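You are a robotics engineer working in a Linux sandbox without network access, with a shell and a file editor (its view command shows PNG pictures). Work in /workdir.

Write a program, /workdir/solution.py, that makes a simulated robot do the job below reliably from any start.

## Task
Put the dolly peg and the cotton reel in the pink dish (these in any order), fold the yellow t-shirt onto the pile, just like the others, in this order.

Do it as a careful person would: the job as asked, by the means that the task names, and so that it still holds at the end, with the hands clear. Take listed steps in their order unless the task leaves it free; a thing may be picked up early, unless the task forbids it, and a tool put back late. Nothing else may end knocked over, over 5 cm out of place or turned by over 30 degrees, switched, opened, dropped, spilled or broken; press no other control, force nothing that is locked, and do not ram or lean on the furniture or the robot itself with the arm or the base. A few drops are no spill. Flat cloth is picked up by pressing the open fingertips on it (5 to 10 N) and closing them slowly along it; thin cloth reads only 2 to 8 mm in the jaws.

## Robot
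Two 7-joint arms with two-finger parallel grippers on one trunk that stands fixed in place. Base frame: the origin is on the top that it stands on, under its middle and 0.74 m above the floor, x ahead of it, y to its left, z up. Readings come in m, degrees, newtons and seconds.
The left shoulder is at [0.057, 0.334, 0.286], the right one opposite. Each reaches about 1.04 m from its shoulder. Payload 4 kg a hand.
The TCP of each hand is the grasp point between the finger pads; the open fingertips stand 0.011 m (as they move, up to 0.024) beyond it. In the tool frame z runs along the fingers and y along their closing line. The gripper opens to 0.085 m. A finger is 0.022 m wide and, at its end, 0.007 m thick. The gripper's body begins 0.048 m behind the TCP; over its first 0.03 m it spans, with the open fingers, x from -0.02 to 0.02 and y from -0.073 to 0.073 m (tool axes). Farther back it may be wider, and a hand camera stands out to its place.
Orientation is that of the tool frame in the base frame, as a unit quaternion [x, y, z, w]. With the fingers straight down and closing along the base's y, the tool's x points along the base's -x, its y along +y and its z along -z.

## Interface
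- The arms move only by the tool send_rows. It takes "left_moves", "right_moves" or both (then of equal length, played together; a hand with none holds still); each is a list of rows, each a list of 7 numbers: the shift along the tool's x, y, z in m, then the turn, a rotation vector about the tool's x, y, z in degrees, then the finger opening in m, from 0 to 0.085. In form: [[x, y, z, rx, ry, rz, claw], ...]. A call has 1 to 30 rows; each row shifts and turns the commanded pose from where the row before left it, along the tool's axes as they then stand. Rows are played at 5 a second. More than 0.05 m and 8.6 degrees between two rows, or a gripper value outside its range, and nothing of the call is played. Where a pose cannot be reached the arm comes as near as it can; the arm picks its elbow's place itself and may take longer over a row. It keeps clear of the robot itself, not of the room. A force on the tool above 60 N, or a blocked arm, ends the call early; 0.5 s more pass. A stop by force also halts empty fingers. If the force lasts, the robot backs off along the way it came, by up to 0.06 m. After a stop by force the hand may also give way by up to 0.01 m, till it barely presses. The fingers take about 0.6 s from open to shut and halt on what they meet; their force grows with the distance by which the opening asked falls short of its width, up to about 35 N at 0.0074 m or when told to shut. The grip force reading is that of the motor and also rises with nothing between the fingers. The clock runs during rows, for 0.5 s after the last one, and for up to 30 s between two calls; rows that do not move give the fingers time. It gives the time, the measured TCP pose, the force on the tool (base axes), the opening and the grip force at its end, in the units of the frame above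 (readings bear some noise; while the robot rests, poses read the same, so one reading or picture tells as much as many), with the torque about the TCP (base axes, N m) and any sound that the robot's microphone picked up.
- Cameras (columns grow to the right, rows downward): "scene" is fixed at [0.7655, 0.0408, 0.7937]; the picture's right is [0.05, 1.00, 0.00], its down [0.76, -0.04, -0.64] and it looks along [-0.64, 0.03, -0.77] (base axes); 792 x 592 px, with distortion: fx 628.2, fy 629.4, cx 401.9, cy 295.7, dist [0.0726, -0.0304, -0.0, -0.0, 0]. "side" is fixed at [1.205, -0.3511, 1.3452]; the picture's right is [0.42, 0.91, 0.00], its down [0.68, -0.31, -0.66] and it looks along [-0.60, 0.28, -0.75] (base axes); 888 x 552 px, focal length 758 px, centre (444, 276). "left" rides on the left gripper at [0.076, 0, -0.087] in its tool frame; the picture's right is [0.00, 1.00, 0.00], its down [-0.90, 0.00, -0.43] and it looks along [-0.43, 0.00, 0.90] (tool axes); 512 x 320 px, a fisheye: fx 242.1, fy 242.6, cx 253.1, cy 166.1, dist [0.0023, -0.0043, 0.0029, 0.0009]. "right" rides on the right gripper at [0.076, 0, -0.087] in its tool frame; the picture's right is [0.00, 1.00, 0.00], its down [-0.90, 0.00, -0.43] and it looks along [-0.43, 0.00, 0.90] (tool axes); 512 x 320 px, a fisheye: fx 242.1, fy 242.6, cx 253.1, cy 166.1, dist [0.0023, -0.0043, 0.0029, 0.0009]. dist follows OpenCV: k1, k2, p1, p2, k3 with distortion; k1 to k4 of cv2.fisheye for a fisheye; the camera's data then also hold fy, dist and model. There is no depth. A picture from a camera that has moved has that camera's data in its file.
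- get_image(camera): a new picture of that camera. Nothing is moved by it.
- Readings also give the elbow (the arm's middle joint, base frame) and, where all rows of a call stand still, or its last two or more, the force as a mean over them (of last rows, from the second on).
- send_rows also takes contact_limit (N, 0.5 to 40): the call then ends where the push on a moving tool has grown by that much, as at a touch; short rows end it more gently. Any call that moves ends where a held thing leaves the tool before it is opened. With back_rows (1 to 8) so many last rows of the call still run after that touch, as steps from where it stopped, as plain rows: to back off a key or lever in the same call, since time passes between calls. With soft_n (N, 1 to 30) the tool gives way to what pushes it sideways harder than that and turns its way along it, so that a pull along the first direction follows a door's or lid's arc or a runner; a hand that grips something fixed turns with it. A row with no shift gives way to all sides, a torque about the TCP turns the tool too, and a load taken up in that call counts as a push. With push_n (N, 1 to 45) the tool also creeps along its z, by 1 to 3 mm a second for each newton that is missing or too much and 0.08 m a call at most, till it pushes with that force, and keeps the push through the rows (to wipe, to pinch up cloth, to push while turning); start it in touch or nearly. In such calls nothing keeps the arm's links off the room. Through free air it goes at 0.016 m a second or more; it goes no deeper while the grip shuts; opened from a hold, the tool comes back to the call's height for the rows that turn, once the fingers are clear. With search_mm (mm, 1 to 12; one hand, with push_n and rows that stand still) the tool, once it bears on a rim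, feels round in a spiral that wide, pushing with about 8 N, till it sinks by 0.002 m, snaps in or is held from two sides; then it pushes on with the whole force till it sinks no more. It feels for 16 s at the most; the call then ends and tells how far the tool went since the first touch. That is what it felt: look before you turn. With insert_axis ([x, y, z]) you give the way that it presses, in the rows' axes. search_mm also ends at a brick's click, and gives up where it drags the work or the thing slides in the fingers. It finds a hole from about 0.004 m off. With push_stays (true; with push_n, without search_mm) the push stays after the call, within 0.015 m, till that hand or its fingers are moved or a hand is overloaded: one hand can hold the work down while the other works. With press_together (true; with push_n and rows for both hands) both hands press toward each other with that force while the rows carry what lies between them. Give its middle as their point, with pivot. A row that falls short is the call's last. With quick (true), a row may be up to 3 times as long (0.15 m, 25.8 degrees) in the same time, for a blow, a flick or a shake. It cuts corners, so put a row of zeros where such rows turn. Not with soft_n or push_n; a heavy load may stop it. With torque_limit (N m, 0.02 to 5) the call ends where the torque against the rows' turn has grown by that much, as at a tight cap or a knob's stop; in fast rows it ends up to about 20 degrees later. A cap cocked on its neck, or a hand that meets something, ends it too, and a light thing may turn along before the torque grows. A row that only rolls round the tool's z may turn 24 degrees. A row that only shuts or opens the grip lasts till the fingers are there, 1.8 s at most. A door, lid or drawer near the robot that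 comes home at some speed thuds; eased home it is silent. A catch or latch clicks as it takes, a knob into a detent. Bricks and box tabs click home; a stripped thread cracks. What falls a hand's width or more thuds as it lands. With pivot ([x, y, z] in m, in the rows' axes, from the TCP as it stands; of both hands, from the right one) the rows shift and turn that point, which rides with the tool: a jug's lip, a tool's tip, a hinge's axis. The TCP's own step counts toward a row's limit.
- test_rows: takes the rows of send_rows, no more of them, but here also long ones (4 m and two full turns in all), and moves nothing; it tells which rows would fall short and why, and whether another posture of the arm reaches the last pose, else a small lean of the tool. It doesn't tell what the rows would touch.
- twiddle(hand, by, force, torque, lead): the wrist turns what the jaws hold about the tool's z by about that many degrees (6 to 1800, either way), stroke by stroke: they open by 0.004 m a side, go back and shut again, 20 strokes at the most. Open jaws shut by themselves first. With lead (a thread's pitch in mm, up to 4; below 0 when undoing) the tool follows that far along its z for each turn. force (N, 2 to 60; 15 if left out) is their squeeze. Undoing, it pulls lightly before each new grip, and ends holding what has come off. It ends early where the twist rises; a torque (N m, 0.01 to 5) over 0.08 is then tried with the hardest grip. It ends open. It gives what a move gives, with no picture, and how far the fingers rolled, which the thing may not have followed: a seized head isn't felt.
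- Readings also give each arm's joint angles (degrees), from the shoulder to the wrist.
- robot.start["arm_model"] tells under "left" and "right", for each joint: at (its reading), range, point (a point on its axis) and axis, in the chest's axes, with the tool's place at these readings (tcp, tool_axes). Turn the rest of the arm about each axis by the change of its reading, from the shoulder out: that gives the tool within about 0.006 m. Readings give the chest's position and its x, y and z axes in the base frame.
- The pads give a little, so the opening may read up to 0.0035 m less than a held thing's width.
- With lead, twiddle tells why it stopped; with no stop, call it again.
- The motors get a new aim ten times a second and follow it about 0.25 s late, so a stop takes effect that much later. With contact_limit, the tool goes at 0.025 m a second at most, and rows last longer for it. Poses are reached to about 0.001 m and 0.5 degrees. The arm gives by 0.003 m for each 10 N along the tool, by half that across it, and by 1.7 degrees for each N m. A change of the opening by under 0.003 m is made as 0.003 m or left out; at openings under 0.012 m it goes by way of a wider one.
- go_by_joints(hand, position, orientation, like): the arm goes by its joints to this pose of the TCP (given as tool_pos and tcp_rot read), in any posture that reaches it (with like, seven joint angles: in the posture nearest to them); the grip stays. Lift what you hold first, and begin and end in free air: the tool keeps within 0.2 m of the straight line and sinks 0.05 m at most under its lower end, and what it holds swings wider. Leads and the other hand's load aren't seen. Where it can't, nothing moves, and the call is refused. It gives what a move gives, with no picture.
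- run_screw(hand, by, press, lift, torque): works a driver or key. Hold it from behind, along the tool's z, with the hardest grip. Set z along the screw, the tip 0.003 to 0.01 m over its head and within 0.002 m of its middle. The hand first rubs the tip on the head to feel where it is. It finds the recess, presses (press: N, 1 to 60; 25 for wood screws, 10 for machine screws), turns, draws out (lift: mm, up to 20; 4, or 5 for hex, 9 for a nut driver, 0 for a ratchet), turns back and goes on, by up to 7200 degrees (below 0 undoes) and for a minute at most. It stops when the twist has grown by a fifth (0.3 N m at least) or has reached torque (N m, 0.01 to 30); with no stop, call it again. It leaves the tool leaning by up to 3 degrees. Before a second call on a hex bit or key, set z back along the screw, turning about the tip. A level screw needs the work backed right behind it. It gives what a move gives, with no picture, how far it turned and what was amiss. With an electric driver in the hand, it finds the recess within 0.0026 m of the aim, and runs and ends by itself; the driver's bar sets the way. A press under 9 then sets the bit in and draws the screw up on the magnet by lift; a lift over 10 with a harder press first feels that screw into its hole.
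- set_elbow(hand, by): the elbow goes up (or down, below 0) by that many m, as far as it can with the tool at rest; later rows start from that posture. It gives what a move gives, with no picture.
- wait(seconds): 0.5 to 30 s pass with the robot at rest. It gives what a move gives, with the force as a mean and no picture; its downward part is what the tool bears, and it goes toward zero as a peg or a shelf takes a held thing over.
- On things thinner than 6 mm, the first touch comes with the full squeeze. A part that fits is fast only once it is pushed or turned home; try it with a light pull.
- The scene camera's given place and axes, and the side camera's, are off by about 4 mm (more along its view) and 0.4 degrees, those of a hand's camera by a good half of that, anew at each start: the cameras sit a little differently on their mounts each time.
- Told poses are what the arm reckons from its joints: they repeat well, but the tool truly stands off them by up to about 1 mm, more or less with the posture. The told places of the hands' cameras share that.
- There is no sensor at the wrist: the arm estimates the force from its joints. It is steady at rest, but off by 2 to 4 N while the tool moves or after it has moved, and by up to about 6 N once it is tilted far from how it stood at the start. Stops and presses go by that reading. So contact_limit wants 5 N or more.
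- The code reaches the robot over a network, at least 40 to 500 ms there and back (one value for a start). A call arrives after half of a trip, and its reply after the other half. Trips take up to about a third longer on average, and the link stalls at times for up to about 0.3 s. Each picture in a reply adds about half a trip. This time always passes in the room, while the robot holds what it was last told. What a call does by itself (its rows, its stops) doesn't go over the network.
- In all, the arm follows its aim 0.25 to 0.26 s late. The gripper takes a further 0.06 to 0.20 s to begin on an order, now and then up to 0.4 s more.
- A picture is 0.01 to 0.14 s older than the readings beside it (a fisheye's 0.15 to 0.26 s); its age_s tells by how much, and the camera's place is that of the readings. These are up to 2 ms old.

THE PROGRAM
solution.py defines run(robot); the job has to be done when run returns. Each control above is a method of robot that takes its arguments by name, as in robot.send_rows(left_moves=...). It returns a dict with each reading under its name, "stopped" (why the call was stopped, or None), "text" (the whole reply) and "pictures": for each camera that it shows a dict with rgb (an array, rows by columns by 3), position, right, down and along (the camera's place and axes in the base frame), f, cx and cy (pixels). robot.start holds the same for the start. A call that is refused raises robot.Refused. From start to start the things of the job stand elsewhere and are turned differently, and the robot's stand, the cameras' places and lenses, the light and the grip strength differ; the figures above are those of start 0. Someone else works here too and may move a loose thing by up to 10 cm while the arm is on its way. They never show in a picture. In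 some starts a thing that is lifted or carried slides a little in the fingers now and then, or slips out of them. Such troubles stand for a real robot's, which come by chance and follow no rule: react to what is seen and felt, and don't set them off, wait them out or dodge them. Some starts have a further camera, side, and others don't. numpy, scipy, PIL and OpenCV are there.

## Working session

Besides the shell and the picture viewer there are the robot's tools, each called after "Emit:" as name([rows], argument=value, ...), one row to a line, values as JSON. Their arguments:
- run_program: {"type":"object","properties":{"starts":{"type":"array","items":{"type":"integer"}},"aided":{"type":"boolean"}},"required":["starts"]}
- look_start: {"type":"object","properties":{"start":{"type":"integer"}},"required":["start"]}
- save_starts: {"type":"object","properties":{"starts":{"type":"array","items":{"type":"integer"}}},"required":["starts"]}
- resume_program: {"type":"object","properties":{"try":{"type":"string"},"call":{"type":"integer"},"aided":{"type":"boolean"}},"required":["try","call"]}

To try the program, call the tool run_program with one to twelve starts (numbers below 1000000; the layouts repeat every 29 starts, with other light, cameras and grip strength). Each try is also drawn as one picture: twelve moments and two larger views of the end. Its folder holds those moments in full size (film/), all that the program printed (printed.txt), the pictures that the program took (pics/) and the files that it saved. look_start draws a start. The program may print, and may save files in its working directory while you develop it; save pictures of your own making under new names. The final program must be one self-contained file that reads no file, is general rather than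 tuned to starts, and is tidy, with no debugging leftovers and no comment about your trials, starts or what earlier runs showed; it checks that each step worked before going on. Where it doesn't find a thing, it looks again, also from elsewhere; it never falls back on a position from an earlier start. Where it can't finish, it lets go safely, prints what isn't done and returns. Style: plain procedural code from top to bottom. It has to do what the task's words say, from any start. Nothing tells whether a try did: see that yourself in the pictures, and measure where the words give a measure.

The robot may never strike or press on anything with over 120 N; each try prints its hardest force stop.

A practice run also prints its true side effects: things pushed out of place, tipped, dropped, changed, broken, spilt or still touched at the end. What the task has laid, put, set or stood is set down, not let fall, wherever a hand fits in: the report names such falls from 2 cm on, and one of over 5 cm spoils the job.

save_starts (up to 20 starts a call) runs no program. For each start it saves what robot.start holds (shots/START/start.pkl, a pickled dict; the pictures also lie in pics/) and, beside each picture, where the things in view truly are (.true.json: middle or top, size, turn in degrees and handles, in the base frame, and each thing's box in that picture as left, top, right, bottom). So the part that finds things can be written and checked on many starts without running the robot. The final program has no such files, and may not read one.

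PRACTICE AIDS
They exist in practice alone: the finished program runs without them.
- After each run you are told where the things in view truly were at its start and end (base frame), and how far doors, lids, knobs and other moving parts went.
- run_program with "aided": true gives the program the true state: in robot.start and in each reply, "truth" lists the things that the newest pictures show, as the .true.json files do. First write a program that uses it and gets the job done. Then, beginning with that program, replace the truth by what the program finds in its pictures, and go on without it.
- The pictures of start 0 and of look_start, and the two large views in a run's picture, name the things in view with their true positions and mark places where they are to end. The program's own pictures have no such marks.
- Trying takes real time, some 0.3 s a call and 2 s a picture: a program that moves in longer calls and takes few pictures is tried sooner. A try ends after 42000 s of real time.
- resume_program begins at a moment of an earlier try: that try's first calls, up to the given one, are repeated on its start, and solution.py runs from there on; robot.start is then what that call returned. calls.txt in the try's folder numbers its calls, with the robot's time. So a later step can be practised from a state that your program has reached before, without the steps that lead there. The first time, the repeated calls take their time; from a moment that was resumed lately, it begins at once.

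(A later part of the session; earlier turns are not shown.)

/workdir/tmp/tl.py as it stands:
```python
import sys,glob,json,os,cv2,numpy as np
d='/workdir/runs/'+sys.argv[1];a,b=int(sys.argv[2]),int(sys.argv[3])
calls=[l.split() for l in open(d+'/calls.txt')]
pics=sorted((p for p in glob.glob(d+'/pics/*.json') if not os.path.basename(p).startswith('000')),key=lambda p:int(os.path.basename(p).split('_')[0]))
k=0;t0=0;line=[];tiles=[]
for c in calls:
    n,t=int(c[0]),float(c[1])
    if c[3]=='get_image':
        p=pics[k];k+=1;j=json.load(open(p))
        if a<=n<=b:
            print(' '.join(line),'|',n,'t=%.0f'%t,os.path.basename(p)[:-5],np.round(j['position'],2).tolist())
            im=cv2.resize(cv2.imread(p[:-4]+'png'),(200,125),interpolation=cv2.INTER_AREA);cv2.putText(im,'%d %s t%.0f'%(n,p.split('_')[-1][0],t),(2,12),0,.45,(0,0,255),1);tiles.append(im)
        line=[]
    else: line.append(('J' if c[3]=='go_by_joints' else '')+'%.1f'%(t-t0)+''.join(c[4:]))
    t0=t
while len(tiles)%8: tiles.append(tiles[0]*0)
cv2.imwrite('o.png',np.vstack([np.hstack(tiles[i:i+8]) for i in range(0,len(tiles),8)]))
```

View /workdir/tmp/o.png

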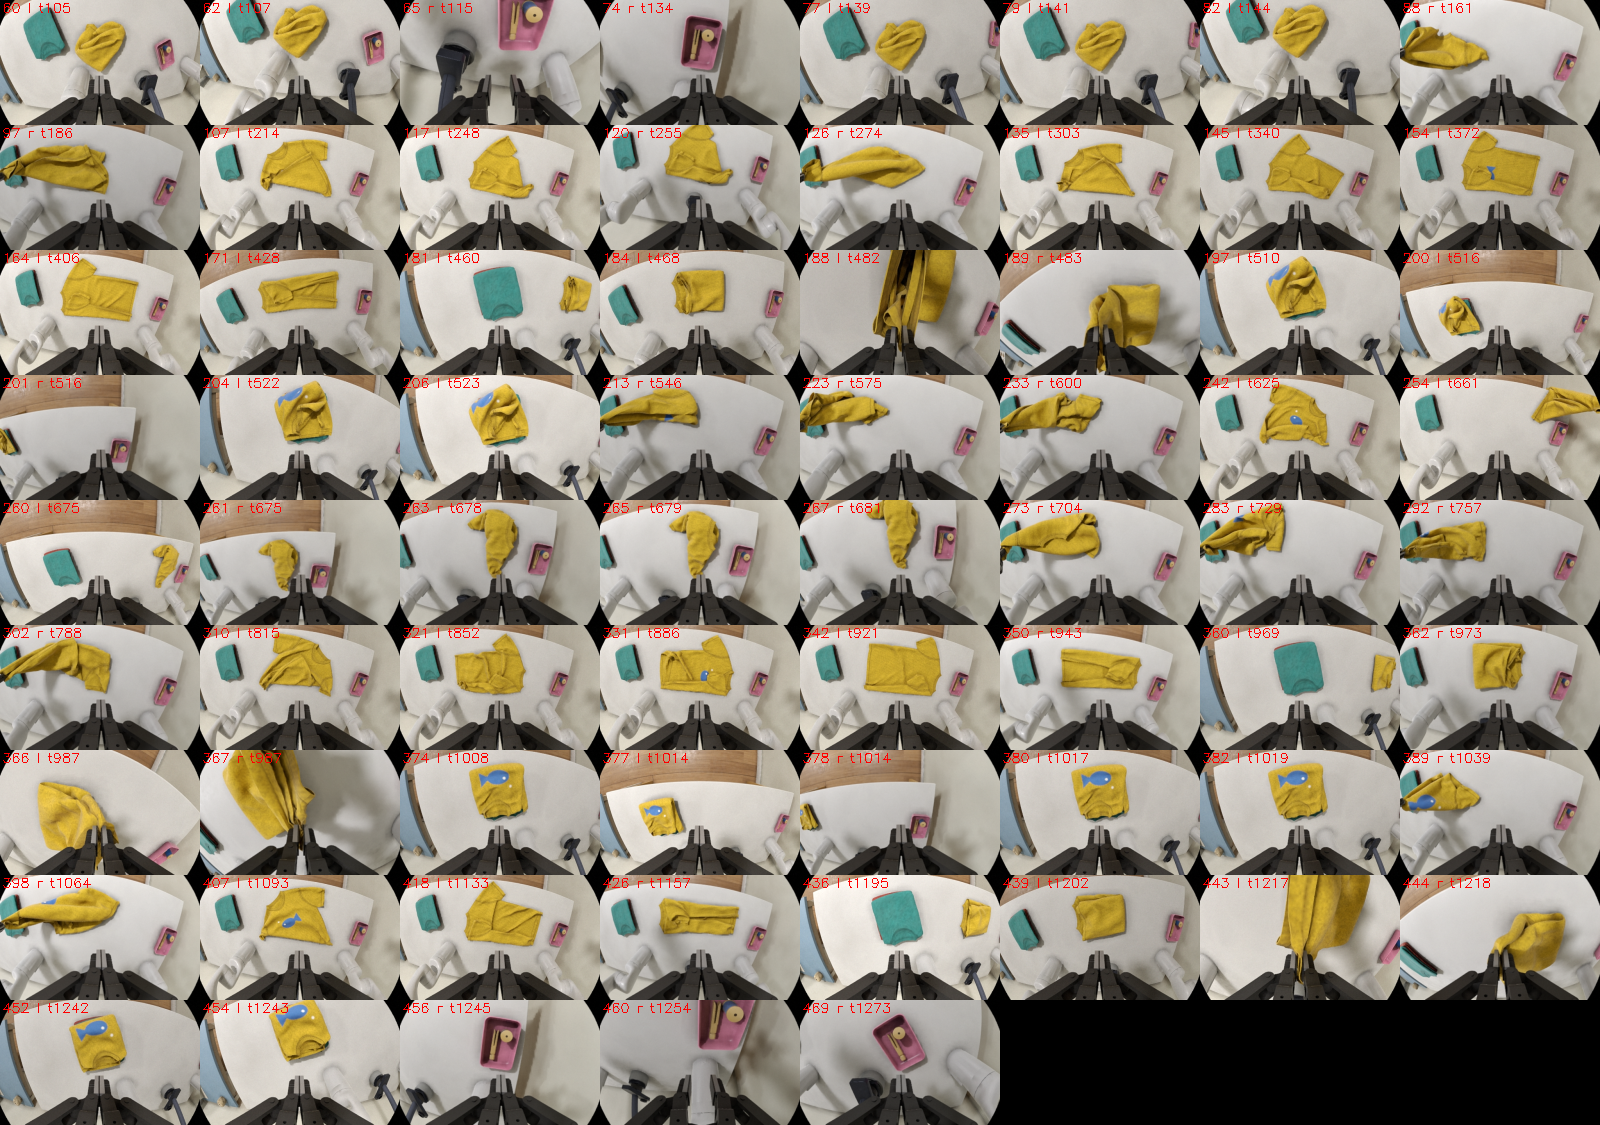

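```bash
cd /workdir/tmp; python tl.py 021_start1000 55 661
```

```text
4.0 2.2 J4.3 | 56 t=105 072_left [0.31, 0.54, 0.41]
2.1 J3.2 | 59 t=110 076_left [0.3, 0.32, 0.41]
1.6 | 61 t=112 078_left [0.31, 0.3, 0.41]
1.3 | 63 t=113 081_left [0.36, 0.32, 0.38]
1.1 | 65 t=114 083_left [0.33, 0.32, 0.38]
4.5 3.6 | 68 t=122 087_right [0.19, -0.05, 0.2]
1.2 1.9 1.6 3.0 2.3 1.7 3.0 2.6 | 77 t=140 098_right [0.36, -0.28, 0.27]
2.8 | 79 t=143 100_right [0.33, -0.26, 0.2]
1.1 1.9 1.8 0.9 2.1 1.6 2.9 2.6 | 88 t=158 111_right [0.36, -0.32, 0.27]
2.8 2.6 | 91 t=163 114_left [0.3, 0.32, 0.41]
1.7 | 93 t=165 117_left [0.31, 0.3, 0.41]
1.3 | 95 t=166 119_left [0.36, 0.32, 0.38]
1.1 | 97 t=167 121_left [0.33, 0.32, 0.38]
1.9 2.5 2.8 6.8 1.8 3.1 | 104 t=186 130_right [0.37, -0.02, 0.39]
2.4 1.2 1.1 2.5 3.5 2.0 6.4 2.4 | 113 t=208 141_right [0.37, -0.02, 0.39]
3.5 1.7 7.5 2.2 1.9 1.3 5.0 | 121 t=231 150_left [0.38, 0.03, 0.51]
5.0 7.6 6.8 2.3 3.7 2.6 2.3 1.4 3.3 | 131 t=266 163_left [0.38, 0.03, 0.51]
4.8 6.4 6.7 2.0 3.4 2.7 1.6 1.4 3.3 | 141 t=299 174_left [0.38, 0.03, 0.51]
1.5 3.2 2.4 4.0 3.4 2.4 | 148 t=316 182_right [0.37, -0.01, 0.39]
3.1 2.2 7.5 2.0 1.9 1.2 2.9 | 156 t=336 192_left [0.38, 0.03, 0.51]
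4.3 3.0 6.7 2.0 4.2 3.3 1.2 1.5 4.0 J1.4 | 167 t=368 204_left [0.37, 0.03, 0.51]
4.3 6.7 3.1 4.9 2.0 1.6 3.2 | 175 t=394 213_left [0.37, 0.03, 0.51]
1.6 6.3 1.8 6.0 3.2 | 181 t=413 220_right [0.37, -0.02, 0.39]
2.5 2.2 6.8 2.8 1.9 1.2 5.8 | 189 t=436 229_left [0.38, 0.03, 0.51]
4.6 8.0 6.7 2.2 3.5 2.8 1.6 1.5 3.2 | 199 t=470 240_left [0.37, 0.03, 0.51]
4.2 8.0 5.5 3.5 2.7 1.2 1.6 3.0 J1.6 | 209 t=502 252_left [0.38, 0.03, 0.51]
4.4 8.1 5.5 3.7 2.7 1.2 1.5 3.1 J1.3 J1.4 | 220 t=535 264_left [0.37, 0.03, 0.51]
4.3 3.6 5.4 4.2 3.4 1.2 1.5 3.0 J1.3 | 230 t=563 275_left [0.37, 0.03, 0.51]
4.5 7.2 1.3 2.8 2.8 1.2 1.4 3.8 | 239 t=588 285_left [0.37, 0.03, 0.49]
7.3 2.7 3.6 3.7 1.1 2.0 5.6 J1.6 3.7 J3.9 | 250 t=623 297_left [0.31, 0.54, 0.41]
2.6 J2.9 | 253 t=629 300_right [0.37, -0.04, 0.41]
5.4 11.8 1.5 | 257 t=648 304_left [0.44, -0.02, 0.17]
 | 258 t=648 305_right [0.25, -0.05, 0.21]
1.7 1.1 1.5 3.7 | 263 t=656 311_right [0.36, -0.04, 0.41]
5.1 9.2 2.2 | 267 t=672 315_left [0.44, 0.0, 0.16]
 | 268 t=672 316_right [0.28, -0.07, 0.18]
1.5 1.9 1.4 3.8 J2.7 | 274 t=684 322_right [0.35, -0.06, 0.41]
4.8 5.6 2.2 | 278 t=696 327_left [0.46, -0.03, 0.17]
 | 279 t=697 328_right [0.28, -0.09, 0.2]
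5.2 3.2 1.6 2.5 4.8 J2.5 J1.6 | 287 t=718 336_left [0.3, 0.53, 0.41]
1.3 | 289 t=719 338_left [0.24, 0.53, 0.41]
3.5 J3.8 | 292 t=727 342_left [0.54, 0.26, 0.47]
 | 293 t=727 343_right [0.54, -0.26, 0.47]
3.2 J3.6 | 296 t=734 346_left [0.29, 0.55, 0.41]
1.0 | 298 t=735 348_left [0.28, 0.56, 0.41]
4.3 J3.6 2.3 | 302 t=745 352_right [0.33, -0.29, 0.2]
1.9 2.0 1.7 0.8 1.8 1.7 2.4 1.9 | 311 t=759 361_right [0.36, -0.32, 0.27]
2.9 | 313 t=762 363_right [0.33, -0.29, 0.2]
1.2 1.9 1.7 0.8 1.6 1.6 2.4 1.9 | 322 t=776 373_right [0.36, -0.32, 0.27]
2.3 3.3 J3.6 | 326 t=785 377_left [0.29, 0.55, 0.41]
0.8 | 328 t=786 379_left [0.28, 0.56, 0.41]
2.4 2.4 4.3 7.4 2.6 3.2 | 335 t=808 387_right [0.37, -0.02, 0.39]
2.3 1.0 1.9 3.2 J2.5 4.4 2.2 6.3 3.2 | 345 t=835 397_right [0.37, -0.02, 0.39]
1.7 1.0 1.2 3.2 2.4 2.3 7.2 3.2 | 354 t=857 407_right [0.37, -0.02, 0.39]
1.7 1.2 1.2 3.1 1.8 2.2 7.2 3.1 | 363 t=879 416_right [0.37, -0.02, 0.39]
2.4 2.7 6.9 2.8 1.2 1.3 4.4 | 371 t=901 425_left [0.37, 0.03, 0.51]
4.0 7.0 6.7 2.0 3.4 2.6 1.7 1.4 3.4 | 381 t=933 435_left [0.38, 0.03, 0.51]
4.9 6.8 6.6 2.1 3.9 2.7 1.2 1.5 3.2 | 391 t=966 446_left [0.37, 0.03, 0.51]
3.8 7.5 2.6 1.4 1.4 3.1 J1.2 | 399 t=987 454_left [0.37, 0.01, 0.49]
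2.9 3.6 4.1 1.0 1.4 3.9 J6.1 3.3 J3.7 | 409 t=1017 465_left [0.3, 0.52, 0.41]
4.2 J3.0 | 412 t=1024 468_left [0.34, 0.05, 0.41]
4.4 9.4 2.2 | 416 t=1041 472_left [0.27, 0.06, 0.19]
 | 417 t=1041 473_right [0.43, -0.01, 0.15]
6.8 3.9 1.4 1.6 4.3 J4.7 | 424 t=1064 481_left [0.3, 0.52, 0.41]
1.0 | 426 t=1065 483_left [0.23, 0.53, 0.41]
3.5 J3.8 | 429 t=1072 486_left [0.54, 0.26, 0.47]
 | 430 t=1072 487_right [0.54, -0.26, 0.47]
2.7 | 432 t=1075 489_left [0.31, 0.3, 0.41]
1.7 J4.4 | 435 t=1081 492_left [0.27, 0.48, 0.41]
1.2 | 437 t=1082 494_left [0.28, 0.53, 0.41]
0.8 | 439 t=1083 496_left [0.28, 0.52, 0.41]
5.1 J3.5 2.9 | 443 t=1095 500_right [0.33, -0.29, 0.2]
1.1 1.9 1.6 0.8 2.3 1.6 2.2 2.1 | 452 t=1108 509_right [0.36, -0.32, 0.27]
3.0 | 454 t=1112 511_right [0.33, -0.29, 0.2]
1.1 1.9 1.6 0.8 1.8 1.7 2.2 2.0 | 463 t=1125 521_right [0.36, -0.32, 0.27]
2.2 1.8 | 466 t=1129 524_left [0.31, 0.3, 0.41]
2.4 J3.6 | 469 t=1135 527_left [0.27, 0.48, 0.41]
1.2 | 471 t=1136 529_left [0.28, 0.52, 0.41]
0.8 | 473 t=1137 531_left [0.28, 0.52, 0.41]
1.6 2.4 5.8 6.6 2.8 3.1 | 480 t=1160 538_right [0.37, -0.02, 0.39]
4.0 2.4 6.8 2.5 1.2 1.2 3.6 J4.5 | 489 t=1186 548_left [0.37, 0.03, 0.51]
1.7 2.4 1.6 6.2 2.5 | 495 t=1200 554_right [0.37, -0.02, 0.39]
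1.7 1.0 1.2 2.5 J2.9 4.4 2.5 7.2 3.1 | 505 t=1227 564_right [0.37, -0.02, 0.39]
2.5 1.1 1.2 3.4 J0.8 2.1 1.3 3.0 6.8 6.2 3.2 | 517 t=1258 577_right [0.37, -0.02, 0.39]
2.3 5.8 6.8 2.8 1.9 1.3 3.6 J1.9 J2.1 | 527 t=1287 587_left [0.38, 0.03, 0.51]
4.6 15.7 6.9 1.9 3.7 2.6 1.4 1.4 3.5 J1.2 | 538 t=1330 599_left [0.38, 0.03, 0.51]
4.5 7.8 6.9 2.2 4.2 3.3 1.2 2.1 3.3 | 548 t=1366 609_left [0.38, 0.03, 0.51]
5.0 7.0 1.4 11.4 5.5 3.7 3.5 1.2 1.5 3.3 | 559 t=1409 621_left [0.38, 0.03, 0.51]
5.0 12.0 5.4 3.6 3.0 1.1 1.6 3.1 J1.5 | 569 t=1446 631_left [0.37, 0.03, 0.51]
4.2 11.8 5.4 4.2 3.3 1.2 1.4 3.0 J1.7 J1.3 | 580 t=1483 643_left [0.37, 0.03, 0.51]
4.4 7.4 5.5 5.8 1.2 1.1 3.1 | 588 t=1512 651_left [0.37, 0.03, 0.51]
2.8 J2.5 | 591 t=1517 654_left [0.54, 0.26, 0.47]
 | 592 t=1517 655_right [0.54, -0.26, 0.47]
2.8 | 594 t=1520 657_right [0.36, -0.32, 0.27]
1.3 | 596 t=1522 659_right [0.33, -0.29, 0.2]
1.2 1.8 1.6 0.8 1.8 1.6 2.9 2.0 | 605 t=1535 668_right [0.36, -0.32, 0.27]
1.4 | 607 t=1537 670_right [0.33, -0.29, 0.2]
1.2 1.9 1.6 0.7 1.7 1.5 2.2 2.2 | 616 t=1550 680_right [0.36, -0.32, 0.27]
1.4 | 618 t=1551 682_right [0.33, -0.29, 0.2]
1.1 1.9 1.6 0.8 1.8 1.5 2.2 2.2 | 627 t=1564 691_right [0.36, -0.32, 0.27]
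1.3 | 629 t=1566 693_right [0.33, -0.29, 0.2]
1.2 1.8 1.6 0.8 1.6 1.6 2.2 2.8 | 638 t=1580 702_right [0.36, -0.32, 0.27]
1.3 | 640 t=1581 704_right [0.33, -0.29, 0.2]
1.1 1.9 1.8 0.9 1.8 1.6 2.3 1.8 | 649 t=1594 713_right [0.36, -0.28, 0.27]
1.5 | 651 t=1596 715_right [0.33, -0.26, 0.2]
1.2 1.9 1.6 3.2 2.0 1.8 3.0 2.7 | 660 t=1613 724_right [0.18, -0.05, 0.28]
```

View /workdir/tmp/o.png

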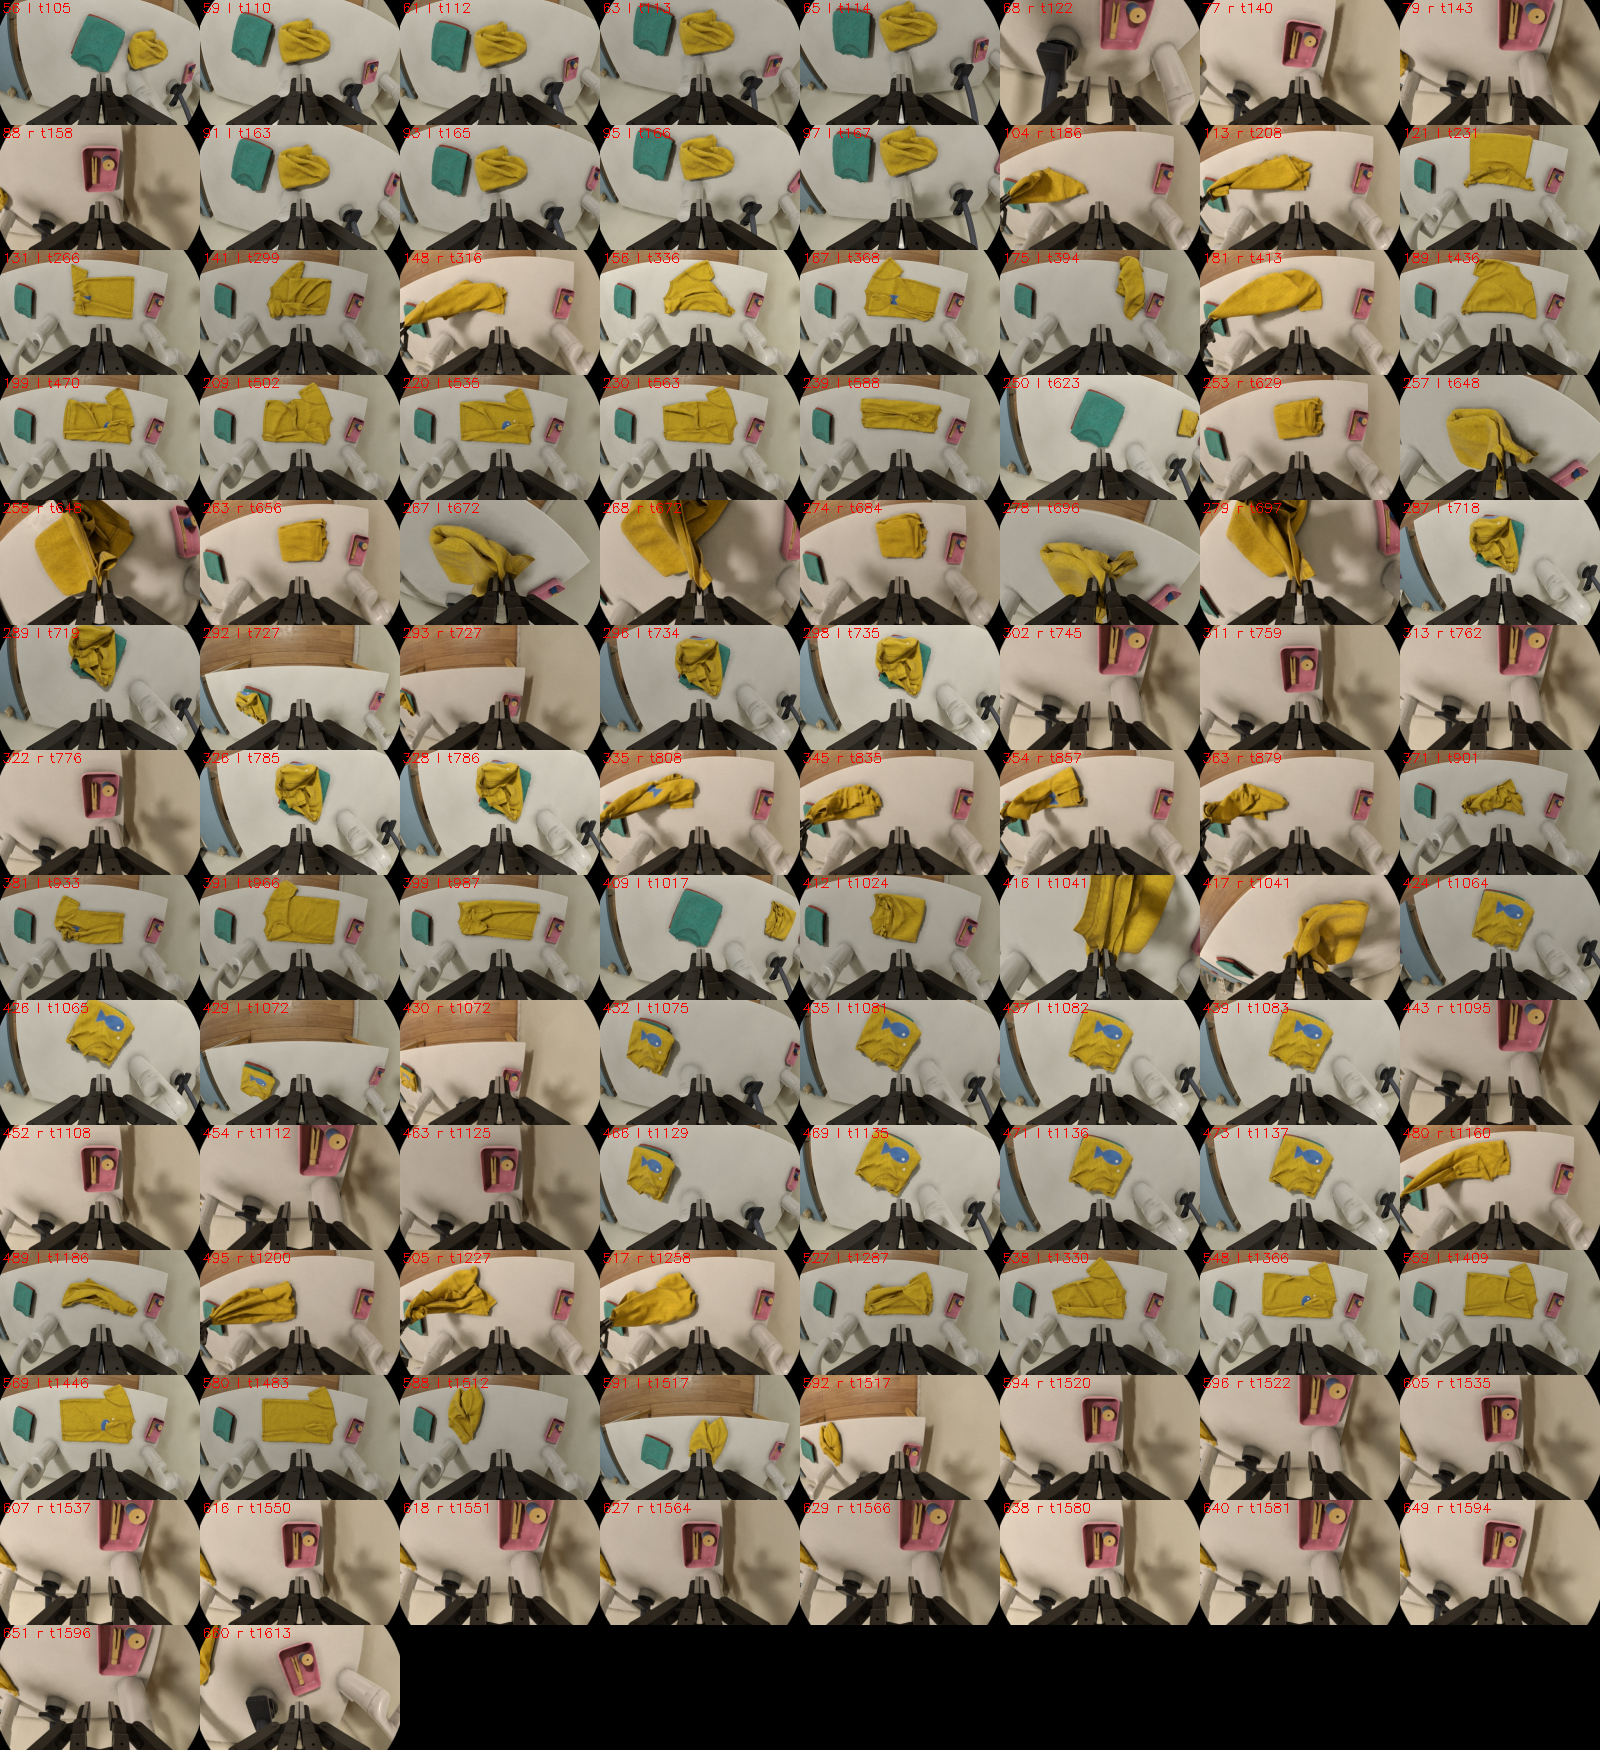

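```bash
cd /workdir; cmp solution.py tmp/final021.py && echo same; wc solution.py; ls; ls tries 2>/dev/null | tail -15
```

```text
same
 1496  9861 77226 solution.py
pics
runs
shots
sim
sol
solution.py
start0
tmp
```

```bash
cd /workdir; sed -n 1,420p solution.py
```

```text
"""Put the dolly peg and the cotton reel in the dish, then fold the t-shirt onto the pile.

A hand's pose is [x, y, z, heading, lean x, lean y]: the place of the shut fingertips, the
direction of the hand's camera (the jaws close across it) and how the fingers lean from
straight down, in radians. A flat thing's frame is (origin, angle of its second axis).
"""
import time

import cv2
import numpy as np
from scipy.spatial.transform import Rotation

HANDS = ("left", "right")
OTHER = {"left": "right", "right": "left"}
SIDE = {"left": 1.0, "right": -1.0}
SHOULDER = {"left": np.array([0.06, 0.334, 0.286]), "right": np.array([0.06, -0.334, 0.286])}
TRUNK = np.array([-0.03, 0.0])
UPPER_ARM, FOREARM, HAND, TIP = 0.4208, 0.3143, 0.334, 0.024

# Balls that stand for a hand: place in the tool frame from the fingertips, and radius.
HAND_BALLS = np.array([
    [0, 0, -0.02, 0.02], [0, 0.035, -0.08, 0.03], [0, -0.035, -0.08, 0.03],
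    [0, 0, -0.14, 0.045], [0, 0, -0.2, 0.045], [0, 0, -0.27, 0.048], [0, 0, -HAND, 0.052],
    [0.076, 0, -0.115, 0.022], [0.055, 0.02, -0.2, 0.033], [0.055, -0.02, -0.2, 0.033]])
RADII = np.r_[HAND_BALLS[:, 3], [0.046] * 4, [0.056], [0.046] * 4, [0.056], [0.047] * 4]
PITCHES = np.radians(np.arange(-52, 53, 4))

now = {}  # what is known at present: readings, grips, pictures and the things found


# ---------------------------------------------------------------- geometry

def unit(angle):
    return np.array([np.cos(angle), np.sin(angle)])


def bearing(vector):
    return np.arctan2(vector[1], vector[0])


def wrap(angle, period=2 * np.pi):
    return (angle + period / 2) % period - period / 2


def place(frame, points):
    """Base coordinates of points given across and along a flat thing."""
    origin, angle = frame
    return origin + np.asarray(points) @ np.array([unit(angle - np.pi / 2), unit(angle)])


def local(frame, points):
    origin, angle = frame
    return (np.asarray(points) - origin) @ np.array([unit(angle - np.pi / 2), unit(angle)]).T


def rectangle(size):
    return np.array([[1, 1], [1, -1], [-1, -1], [-1, 1]]) * np.array(size) / 2


def gap_to(frame, size, points):
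    """How far points lie outside a rectangle (below zero inside it)."""
    out = np.abs(local(frame, points)) - np.array(size) / 2
    return np.linalg.norm(np.maximum(out, 0), axis=-1) + np.minimum(out.max(axis=-1), 0)


# ---------------------------------------------------------------- the arms

def rotation(poses):
    poses = np.atleast_2d(poses)
    zero = np.zeros(len(poses))
    lean = Rotation.from_rotvec(np.c_[poses[:, 5], -poses[:, 4], zero])
    return lean * Rotation.from_quat(np.c_[np.cos(poses[:, 3] / 2), np.sin(poses[:, 3] / 2), zero, zero])


def note(reply):
    """Keep the readings of a reply, with each hand's pose in this program's terms."""
    now["reply"] = reply
    for hand in HANDS:
        turn = Rotation.from_quat(reply[hand + "_tcp_rot"])
        axis = turn.apply([0, 0, 1])
        tip = np.array(reply[hand + "_tool_pos"]) + TIP * axis
        lean = np.arccos(np.clip(-axis[2], -1, 1)) * unit(bearing(axis))
        camera = (Rotation.from_rotvec([-lean[1], lean[0], 0]) * turn).apply([1, 0, 0])
        outward = bearing(tip - HAND * axis - SHOULDER[hand])
        now[hand] = np.r_[tip, outward + wrap(bearing(camera) - outward), lean]
    return reply


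def skeleton(hand, poses):
    """Centres of the balls that stand for an arm with its elbow up, for each pose."""
    poses = np.atleast_2d(poses)
    axes = rotation(poses).as_matrix()
    balls = poses[:, None, :3] + np.einsum("nij,kj->nki", axes, HAND_BALLS[:, :3])
    shoulder, wrist = SHOULDER[hand], balls[:, 6]
    span = wrist - shoulder
    flat, far = np.linalg.norm(span[:, :2], axis=1) + 1e-9, np.linalg.norm(span, axis=1)
    opening = (UPPER_ARM ** 2 + far ** 2 - FOREARM ** 2) / (2 * UPPER_ARM * far)
    rise = np.arctan2(span[:, 2], flat) + np.arccos(np.clip(opening, -1, 1))
    elbow = shoulder + UPPER_ARM * np.c_[span[:, :2] * (np.cos(rise) / flat)[:, None], np.sin(rise)]
    share = np.arange(1, 6)[None, :, None] / 5
    column = shoulder * np.c_[np.ones((4, 2)), [0.75, 0.5, 0.25, 0.05]]
    return np.concatenate([balls, wrist[:, None] + (elbow - wrist)[:, None] * share,
                           elbow[:, None] + (shoulder - elbow)[:, None] * share,
                           np.broadcast_to(column, (len(poses), 4, 3))], axis=1)


def strain(hand, poses, other_pose=None):
    """Cost of poses for nearing a joint limit, the robot, the table or a wall; 1 is tight."""
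    poses = np.atleast_2d(poses)
    balls = skeleton(hand, poses)
    wrist, elbow = balls[:, 6], balls[:, 14]
    span = wrist - SHOULDER[hand]
    far = np.linalg.norm(span, axis=1)
    forearm, (camera, _, fingers) = (wrist - elbow) / FOREARM, rotation(poses).as_matrix().transpose(2, 0, 1)
    bend = np.arccos(np.clip(np.sum(forearm * fingers, axis=1), -1, 1))
    outward = np.arctan2(span[:, 1], span[:, 0])
    droop = np.sum(np.cross(forearm, fingers)[:, :2] * unit(outward + np.pi / 2).T, axis=1)
    twist = np.arctan2(np.sum(np.cross(camera, forearm) * fingers, axis=1), np.sum(camera * forearm, axis=1))
    roll = poses[:, 3] - outward
    roll += wrap(twist - roll) * np.clip(droop / 0.3, 0, 1)
    excess = [(far - 0.70) / 0.022, (0.29 - far) / 0.025, (bend - 1.85) / 0.14, (0.25 - droop) / 0.4,
              (0.16 - np.linalg.norm(span[:, :2], axis=1)) / 0.06, (np.abs(roll) - 2.5) / 0.4]
    cost = sum(np.maximum(term, 0) ** 2 for term in excess)

    def crowding(gaps, wanted):
        return np.maximum(1 - gaps.reshape(len(poses), -1).min(axis=1) / wanted, 0) ** 2

    def between(mine, fixed, radii):
        squares = (mine ** 2).sum(-1)[..., None] + (fixed ** 2).sum(-1) - 2 * mine @ fixed.T
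        return np.sqrt(np.maximum(squares, 0)) - RADII[:mine.shape[1], None] - radii

    moving, radii = balls[:, :19], RADII[:19]
    others = skeleton(OTHER[hand], now[OTHER[hand]] if other_pose is None else other_pose)[0]
    cost += 3 * crowding(between(moving, others, RADII), 0.05)
    cost += 3 * crowding(between(balls[:, :10], balls[0, 19:], RADII[19:]), 0.035)
    cost += 3 * crowding(np.linalg.norm(moving[..., :2] - TRUNK, axis=2) - radii - 0.035, 0.04)
    cost += 3 * crowding(moving[:, 1:, 2] - radii[1:], 0.025)
    low, high = now["room"]
    inside = np.minimum(moving[..., :2] - low, high - moving[..., :2]).min(axis=2)
    return cost + 3 * crowding(inside - radii, 0.03)


def easiest(hand, poses, other_pose=None, extra=0.0):
    """The least strained of some poses, upright ones first, and its cost."""
    poses = np.asarray(poses)
    cost = strain(hand, poses, other_pose) + 0.6 * (poses[:, 4:] ** 2).sum(axis=1) + extra
    return poses[np.argmin(cost)].copy(), cost.min()


def level_poses(point, headings, pitches=PITCHES):
    """Poses at a point that keep both fingertips equally high, either way round."""
    return np.array([[*point, heading, *(pitch * unit(heading))]
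                     for given in headings for heading in wrap(given, np.pi) + np.pi * np.array([-1, 0, 1])
                     for pitch in pitches])


def relax(hand, pose, before, other_pose):
    """The pose with the lean, not far from the one before, that eases the arm most."""
    steps = np.radians([-27, -19, -12, -7, -3, 0, 3, 7, 12, 19, 27])
    change = np.stack(np.meshgrid(steps, steps), axis=-1).reshape(-1, 2)
    poses = np.c_[np.tile(pose[:4], (len(change), 1)), before[4:6] + change]
    return easiest(hand, poses, other_pose, 0.6 * (change ** 2).sum(axis=1))[0]


def eased(hand, pose, other_pose):
    """The pose as it is, or leaning otherwise if it strains the arm."""
    return relax(hand, pose, pose, other_pose) if strain(hand, pose, other_pose)[0] > 0.6 else pose


def part_way(hand, begin, goal, share):
    """A pose part of the way to another; a wide swing goes round the front of the arm's base."""
    pose = begin + share * (goal - begin)
    spokes = np.array([begin[:2], goal[:2]]) - SHOULDER[hand][:2]
    angles = bearing(spokes.T)
    if abs(angles[1] - angles[0]) > 1.7:
        radius = max(np.interp(share, (0, 1), np.linalg.norm(spokes, axis=1)), 0.28 * np.sin(np.pi * share))
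        pose[:2] = SHOULDER[hand][:2] + radius * unit(np.interp(share, (0, 1), angles))
    return pose


def plan(ways, start=None):
    """Poses and openings, close together, along the hands' ways.

    A way is a list of (target, opening). A target is [x, y, z], with a heading, or with a
    heading and a lean; None keeps the pose or the opening.
    """
    last = {hand: np.r_[(start or now)[hand], now["grip"][hand]] for hand in HANDS}
    track = [dict(last)]
    for leg in zip(*ways.values()):
        begin, goal, given = dict(last), {}, {}
        for hand, (target, opening) in zip(ways, leg):
            target = last[hand][:6] if target is None else np.asarray(target, float)
            goal[hand] = np.r_[target, last[hand][len(target):6], last[hand][6] if opening is None else opening]
            given[hand] = len(target) == 6
        middle = {hand: part_way(hand, begin[hand], goal[hand], 0.5) for hand in ways}
        parts = max(max(np.linalg.norm(middle[hand][:3] - begin[hand][:3]) / 0.04,
                        abs(goal[hand][3] - begin[hand][3]) / 0.5, 1) for hand in ways)
        for share in np.linspace(0, 1, int(np.ceil(parts)) + 1)[1:]:
            for hand in ways:
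                pose = part_way(hand, begin[hand], goal[hand], share)[:6]
                if not given[hand]:
                    pose = relax(hand, pose, last[hand], last[OTHER[hand]][:6])
                elif share < 1:
                    pose = eased(hand, pose, last[OTHER[hand]][:6])
                last[hand] = np.r_[pose, goal[hand][6]]
            track.append(dict(last))
    return {hand: np.array([step[hand] for step in track]) for hand in ways}


def tightest(tracks):
    """The greatest strain on both arms together along their tracks."""
    return max(strain("left", left[:6], right[:6])[0] + strain("right", right[:6], left[:6])[0]
               for left, right in zip(tracks["left"], tracks["right"]))


def in_rows(tracks, pace):
    """The tracks in steps that fit a row, and the rows for these steps."""
    rows_needed = 0
    for track in tracks.values():
        turns = rotation(track)
        tcp = track[:, :3] - TIP * turns.apply([0, 0, 1])
        rows_needed = np.maximum(rows_needed, np.maximum(
            np.linalg.norm(np.diff(tcp, axis=0), axis=1) / pace, (turns[:-1].inv() * turns[1:]).magnitude() / 0.135))
    clock = np.r_[0, np.cumsum(rows_needed + 1e-3)]
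    ticks = np.linspace(0, clock[-1], int(np.ceil(clock[-1])) + 1)
    steps, rows = {}, {}
    for hand, track in tracks.items():
        poses = np.array([np.interp(ticks, clock, column) for column in track[:, :6].T]).T
        steps[hand] = np.c_[poses, track[np.minimum(np.searchsorted(clock, ticks), len(track) - 1), 6]]
        turns = rotation(poses)
        shifts = turns[:-1].inv().apply(np.diff(poses[:, :3] - TIP * turns.apply([0, 0, 1]), axis=0))
        rows[hand] = np.c_[shifts, np.degrees((turns[:-1].inv() * turns[1:]).as_rotvec()), steps[hand][1:, 6]]
    return steps, rows


def move(robot, ways, pace=0.045, **options):
    """Play the ways of one or both hands, passing over steps out of reach; true if they got to their ends."""
    tracks, stuck = plan(ways), 0
    for _ in range(8):
        steps, rows = in_rows(tracks, pace)
        reply = note(robot.send_rows(**{hand + "_moves": rows[hand][:30].tolist() for hand in ways}, **options))
        misses = sum(np.linalg.norm((steps[hand][1:31, :6] - now[hand]) * [1, 1, 1, 0.05, 0.05, 0.05], axis=1)
                     for hand in ways)
        short = misses[-1] > 0.012 * len(ways)
        reached = 1 + np.argmin(misses) if short else len(misses)
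        for hand in ways:
            now["grip"][hand] = steps[hand][reached, 6]
        last = len(steps[hand]) - 1
        stuck = stuck + 1 if short and reached == 1 else 0
        if reply["stopped"] or reached == last or stuck == 3:
            return not reply["stopped"] and not short
        onward = min(reached + 1 + 3 * short, last)
        tracks = {hand: np.vstack([np.r_[now[hand], now["grip"][hand]], steps[hand][onward:]]) for hand in ways}
    return False


def set_grip(robot, openings, **options):
    """Stand still and take each hand through its list of openings."""
    rows = {hand + "_moves": [[0, 0, 0, 0, 0, 0, float(width)] for width in widths]
            for hand, widths in openings.items()}
    for hand, widths in openings.items():
        now["grip"][hand] = widths[-1]
    return not note(robot.send_rows(**rows, **options))["stopped"]


def width_in(hand):
    return now["reply"][hand + "_opening"]


def raised(pose, by):
    return np.asarray(pose, float) + np.r_[0, 0, by, np.zeros(len(pose) - 3)]


def at_height(pose, height):
    return raised(pose, height - pose[2])


def lower(robot, hand, pose):
    """Bring a hand gently down to a pose; false if it bears on something on the way."""
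    idle = now["reply"][hand + "_force"][2]
    move(robot, {hand: [(pose, None)]}, contact_limit=8)
    for _ in range(14):  # the arm's own drag can pass for a touch, so the force at rest decides
        if now[hand][2] < pose[2] + 0.003 or now["reply"][hand + "_force"][2] > idle + 8:
            break
        move(robot, {hand: [(at_height(pose, max(pose[2], now[hand][2] - 0.004)), None)]})
    return now[hand][2] < pose[2] + 0.006


def rest_pose(hand):
    return np.array([0.46, SIDE[hand] * 0.26, 0.36, 0.0, 0.0, 0.0])


def stand_up(robot, hand, pose):
    """Bring a free hand to a pose high over the table, with the elbow up and the wrist unwound."""
    outward = bearing(skeleton(hand, pose)[0, 6] - SHOULDER[hand])
    swing, roll = -SIDE[hand] * np.degrees([outward, pose[3] - outward])
    try:
        note(robot.go_by_joints(hand=hand, position=(pose[:3] - TIP * rotation(pose).apply([0, 0, 1])[0]).tolist(),
                                orientation=rotation(pose).as_quat()[0].tolist(), like=[swing, 10, 0, 95, 0, 75, roll]))
    except robot.Refused:
        move(robot, {hand: [(pose, None)]})


def clear_ways(goals):
    """Ways up and over to poses: for two hands that would meet, one after the other, the first by the front."""
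    up = {hand: (at_height(now[hand][:3], 0.13) if now[hand][2] < 0.11 else None, None) for hand in goals}
    choices, stay = [{hand: [up[hand], (goal, 0.0)] for hand, goal in goals.items()}], (None, None)
    if len(goals) == 1 or tightest(plan(choices[0])) < 2.5:
        return choices[0]
    for first, second in (HANDS, HANDS[::-1]):
        for front in (None, [0.47, now[first][1], 0.3]):
            choices.append({first: [up[first], (front, None), (goals[first], 0.0), stay],
                            second: [up[second], stay, stay, (goals[second], 0.0)]})
    return min(choices, key=lambda ways: tightest(plan(ways)) + 0.3 * (ways is not choices[0]))


def travel(robot, goals):
    """Take free hands to poses with their fingers shut; by the joints where rows leave an arm awry."""
    move(robot, clear_ways(goals))
    for hand, goal in goals.items():
        angles = now["reply"][hand + "_joint angles"]
        awry = abs(angles[2]) > 25 or abs(angles[4]) > 90 or angles[5] < 0
        if now[hand][2] > 0.12 and goal[2] > 0.17 and (awry or np.linalg.norm(now[hand][:3] - goal[:3]) > 0.03):
            stand_up(robot, hand, goal)


# ---------------------------------------------------------------- seeing

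# Hue from, hue to (0 to 180) and least saturation, once the table is made grey.
COLOURS = {"yellow": (19, 34, 140), "pink": (150, 178, 45), "teal": (70, 96, 70),
           "blue": (97, 125, 55), "wood": (8, 28, 50), "any": (0, 180, 60)}
TABLE_SIZE = (0.71, 1.39)


def pixels_of(picture, points):
    """Where points fall in a hand camera's picture, and whether they are in view."""
    ray = points - np.asarray(picture["position"], np.float32)
    x, y, z = (ray @ np.asarray(picture[axis], np.float32) for axis in ("right", "down", "along"))
    off = np.hypot(x, y) + 1e-9
    angle = np.arctan2(off, z)
    scale = angle * np.polyval([*picture["dist"][::-1], 1], angle ** 2) / off
    column, row = x * scale * picture["f"] + picture["cx"], y * scale * picture["fy"] + picture["cy"]
    height, width = picture["rgb"].shape[:2]
    seen = (angle < 1.05) & (column > 1) & (column < width - 2) & (row > 1) & (row < height - 2)
    return column.astype(np.float32), row.astype(np.float32), seen


def take_picture(robot, hand):
    """A hand camera's picture with the table made grey and the robot's own parts marked."""
    picture = dict(robot.get_image(camera=hand)["pictures"][hand])
    rgb = picture["rgb"].astype(np.float32)
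    if hand not in now["gain"]:
        patch = np.stack(np.meshgrid(np.arange(0.12, 0.43, 0.01), SIDE[hand] * np.arange(-0.2, 0.38, 0.01), [0]), -1)
        column, row, seen = pixels_of(picture, patch.reshape(-1, 3))
        samples = rgb[row[seen].astype(int), column[seen].astype(int)]
        dimmest = samples.min(axis=1)
        now["gain"][hand] = 190 / np.median(samples[dimmest >= np.percentile(dimmest, 75)], axis=0)
    picture["rgb"] = np.clip(rgb * now["gain"][hand], 0, 255).astype(np.uint8)
    hsv = cv2.cvtColor(cv2.blur(picture["rgb"], (3, 3)), cv2.COLOR_RGB2HSV)
    hidden = (hsv[..., 2] < 75) & (hsv[..., 1] < 110)
    _, labels = cv2.connectedComponents(cv2.morphologyEx(hidden.astype(np.uint8), cv2.MORPH_OPEN, np.ones((3, 3))))
    hidden = cv2.dilate((hidden & np.isin(labels, labels[-3][labels[-3] > 0])).astype(np.uint8), np.ones((7, 7)))
    pose, half = now[hand], width_in(hand) / 2
    for sign in (1, -1):
        finger = np.array([[x, sign * y, z] for x in (-0.013, 0.013) for y in (half - 0.002, half + 0.011)
                           for z in (0.002, -0.05)])
        column, row, _ = pixels_of(picture, pose[:3] + rotation(pose).apply(finger))
        cv2.fillConvexPoly(hidden, cv2.convexHull(np.c_[column, row].astype(np.int32)), 1)
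    balls = np.r_[skeleton(OTHER[hand], now[OTHER[hand]])[0], skeleton(hand, pose)[0, 15:]]
    for centre, radius in zip(balls, np.r_[RADII, RADII[15:]]):
        ray = centre - picture["position"]
        if ray @ picture["along"] > 0.2 * np.linalg.norm(ray):
            side = np.cross(ray, picture["down"])
            rim = np.array([side, np.cross(ray, side)])
            rim = unit(np.arange(0, 6.28, 0.4)).T @ (rim / np.linalg.norm(rim, axis=1)[:, None])
            column, row, _ = pixels_of(picture, centre + 1.1 * radius * rim)
            cv2.fillPoly(hidden, [np.c_[column, row].astype(np.int32)], 1)
    picture["hidden"] = hidden
    return picture


def from_above(picture, centre, reach, height, cell):
    """The picture laid onto a level plane around a centre; rows run along x, columns along y."""
    reach = np.broadcast_to(reach, 2)
    x, y = (np.arange(c - r, c + r, cell, dtype=np.float32) for c, r in zip(centre, reach))
    points = np.stack(np.broadcast_arrays(x[:, None], y[None], np.float32(height)), axis=-1)
    column, row, seen = pixels_of(picture, points)
    rgb = cv2.remap(picture["rgb"], column, row, cv2.INTER_LINEAR)
    seen &= cv2.remap(picture["hidden"], column, row, cv2.INTER_NEAREST) == 0
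    low, high = now["table"]
    on_table = ((points[..., :2] > low) & (points[..., :2] < high)).all(axis=-1)
    return {"rgb": rgb, "hsv": cv2.cvtColor(rgb, cv2.COLOR_RGB2HSV), "xy": points[..., :2],
            "seen": seen, "known": seen & on_table, "cell": cell}


def coloured(view, *names):
    hue, saturation, value = np.moveaxis(view["hsv"], -1, 0)
    mask = np.zeros(hue.shape, bool)
    for name in names:
        first, last, least = COLOURS[name]
        mask |= (hue >= first) & (hue <= last) & (saturation >= least)
    return mask & (value > 35) & (saturation > 125 - 0.4 * value) & view["known"]


def grown(view, mask, by):
    size = 2 * max(int(round(abs(by) / view["cell"])), 1) + 1
    disc = cv2.getStructuringElement(cv2.MORPH_ELLIPSE, (size, size))
    return (cv2.dilate if by > 0 else cv2.erode)(mask.astype(np.uint8), disc) > 0


def blobs(view, mask, least_area):
    """The connected parts of a mask that are large enough, largest first."""
    count, labels, stats, _ = cv2.connectedComponentsWithStats(mask.astype(np.uint8))
    order = sorted(range(1, count), key=lambda k: -stats[k, cv2.CC_STAT_AREA])
    return [labels == k for k in order if stats[k, cv2.CC_STAT_AREA] * view["cell"] ** 2 >= least_area]


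def box_of(points):
    """Frame (second axis along the longer side) and size of the least rectangle round points."""
    centre, size, degrees = cv2.minAreaRect(np.asarray(points * 1000, np.float32))
```

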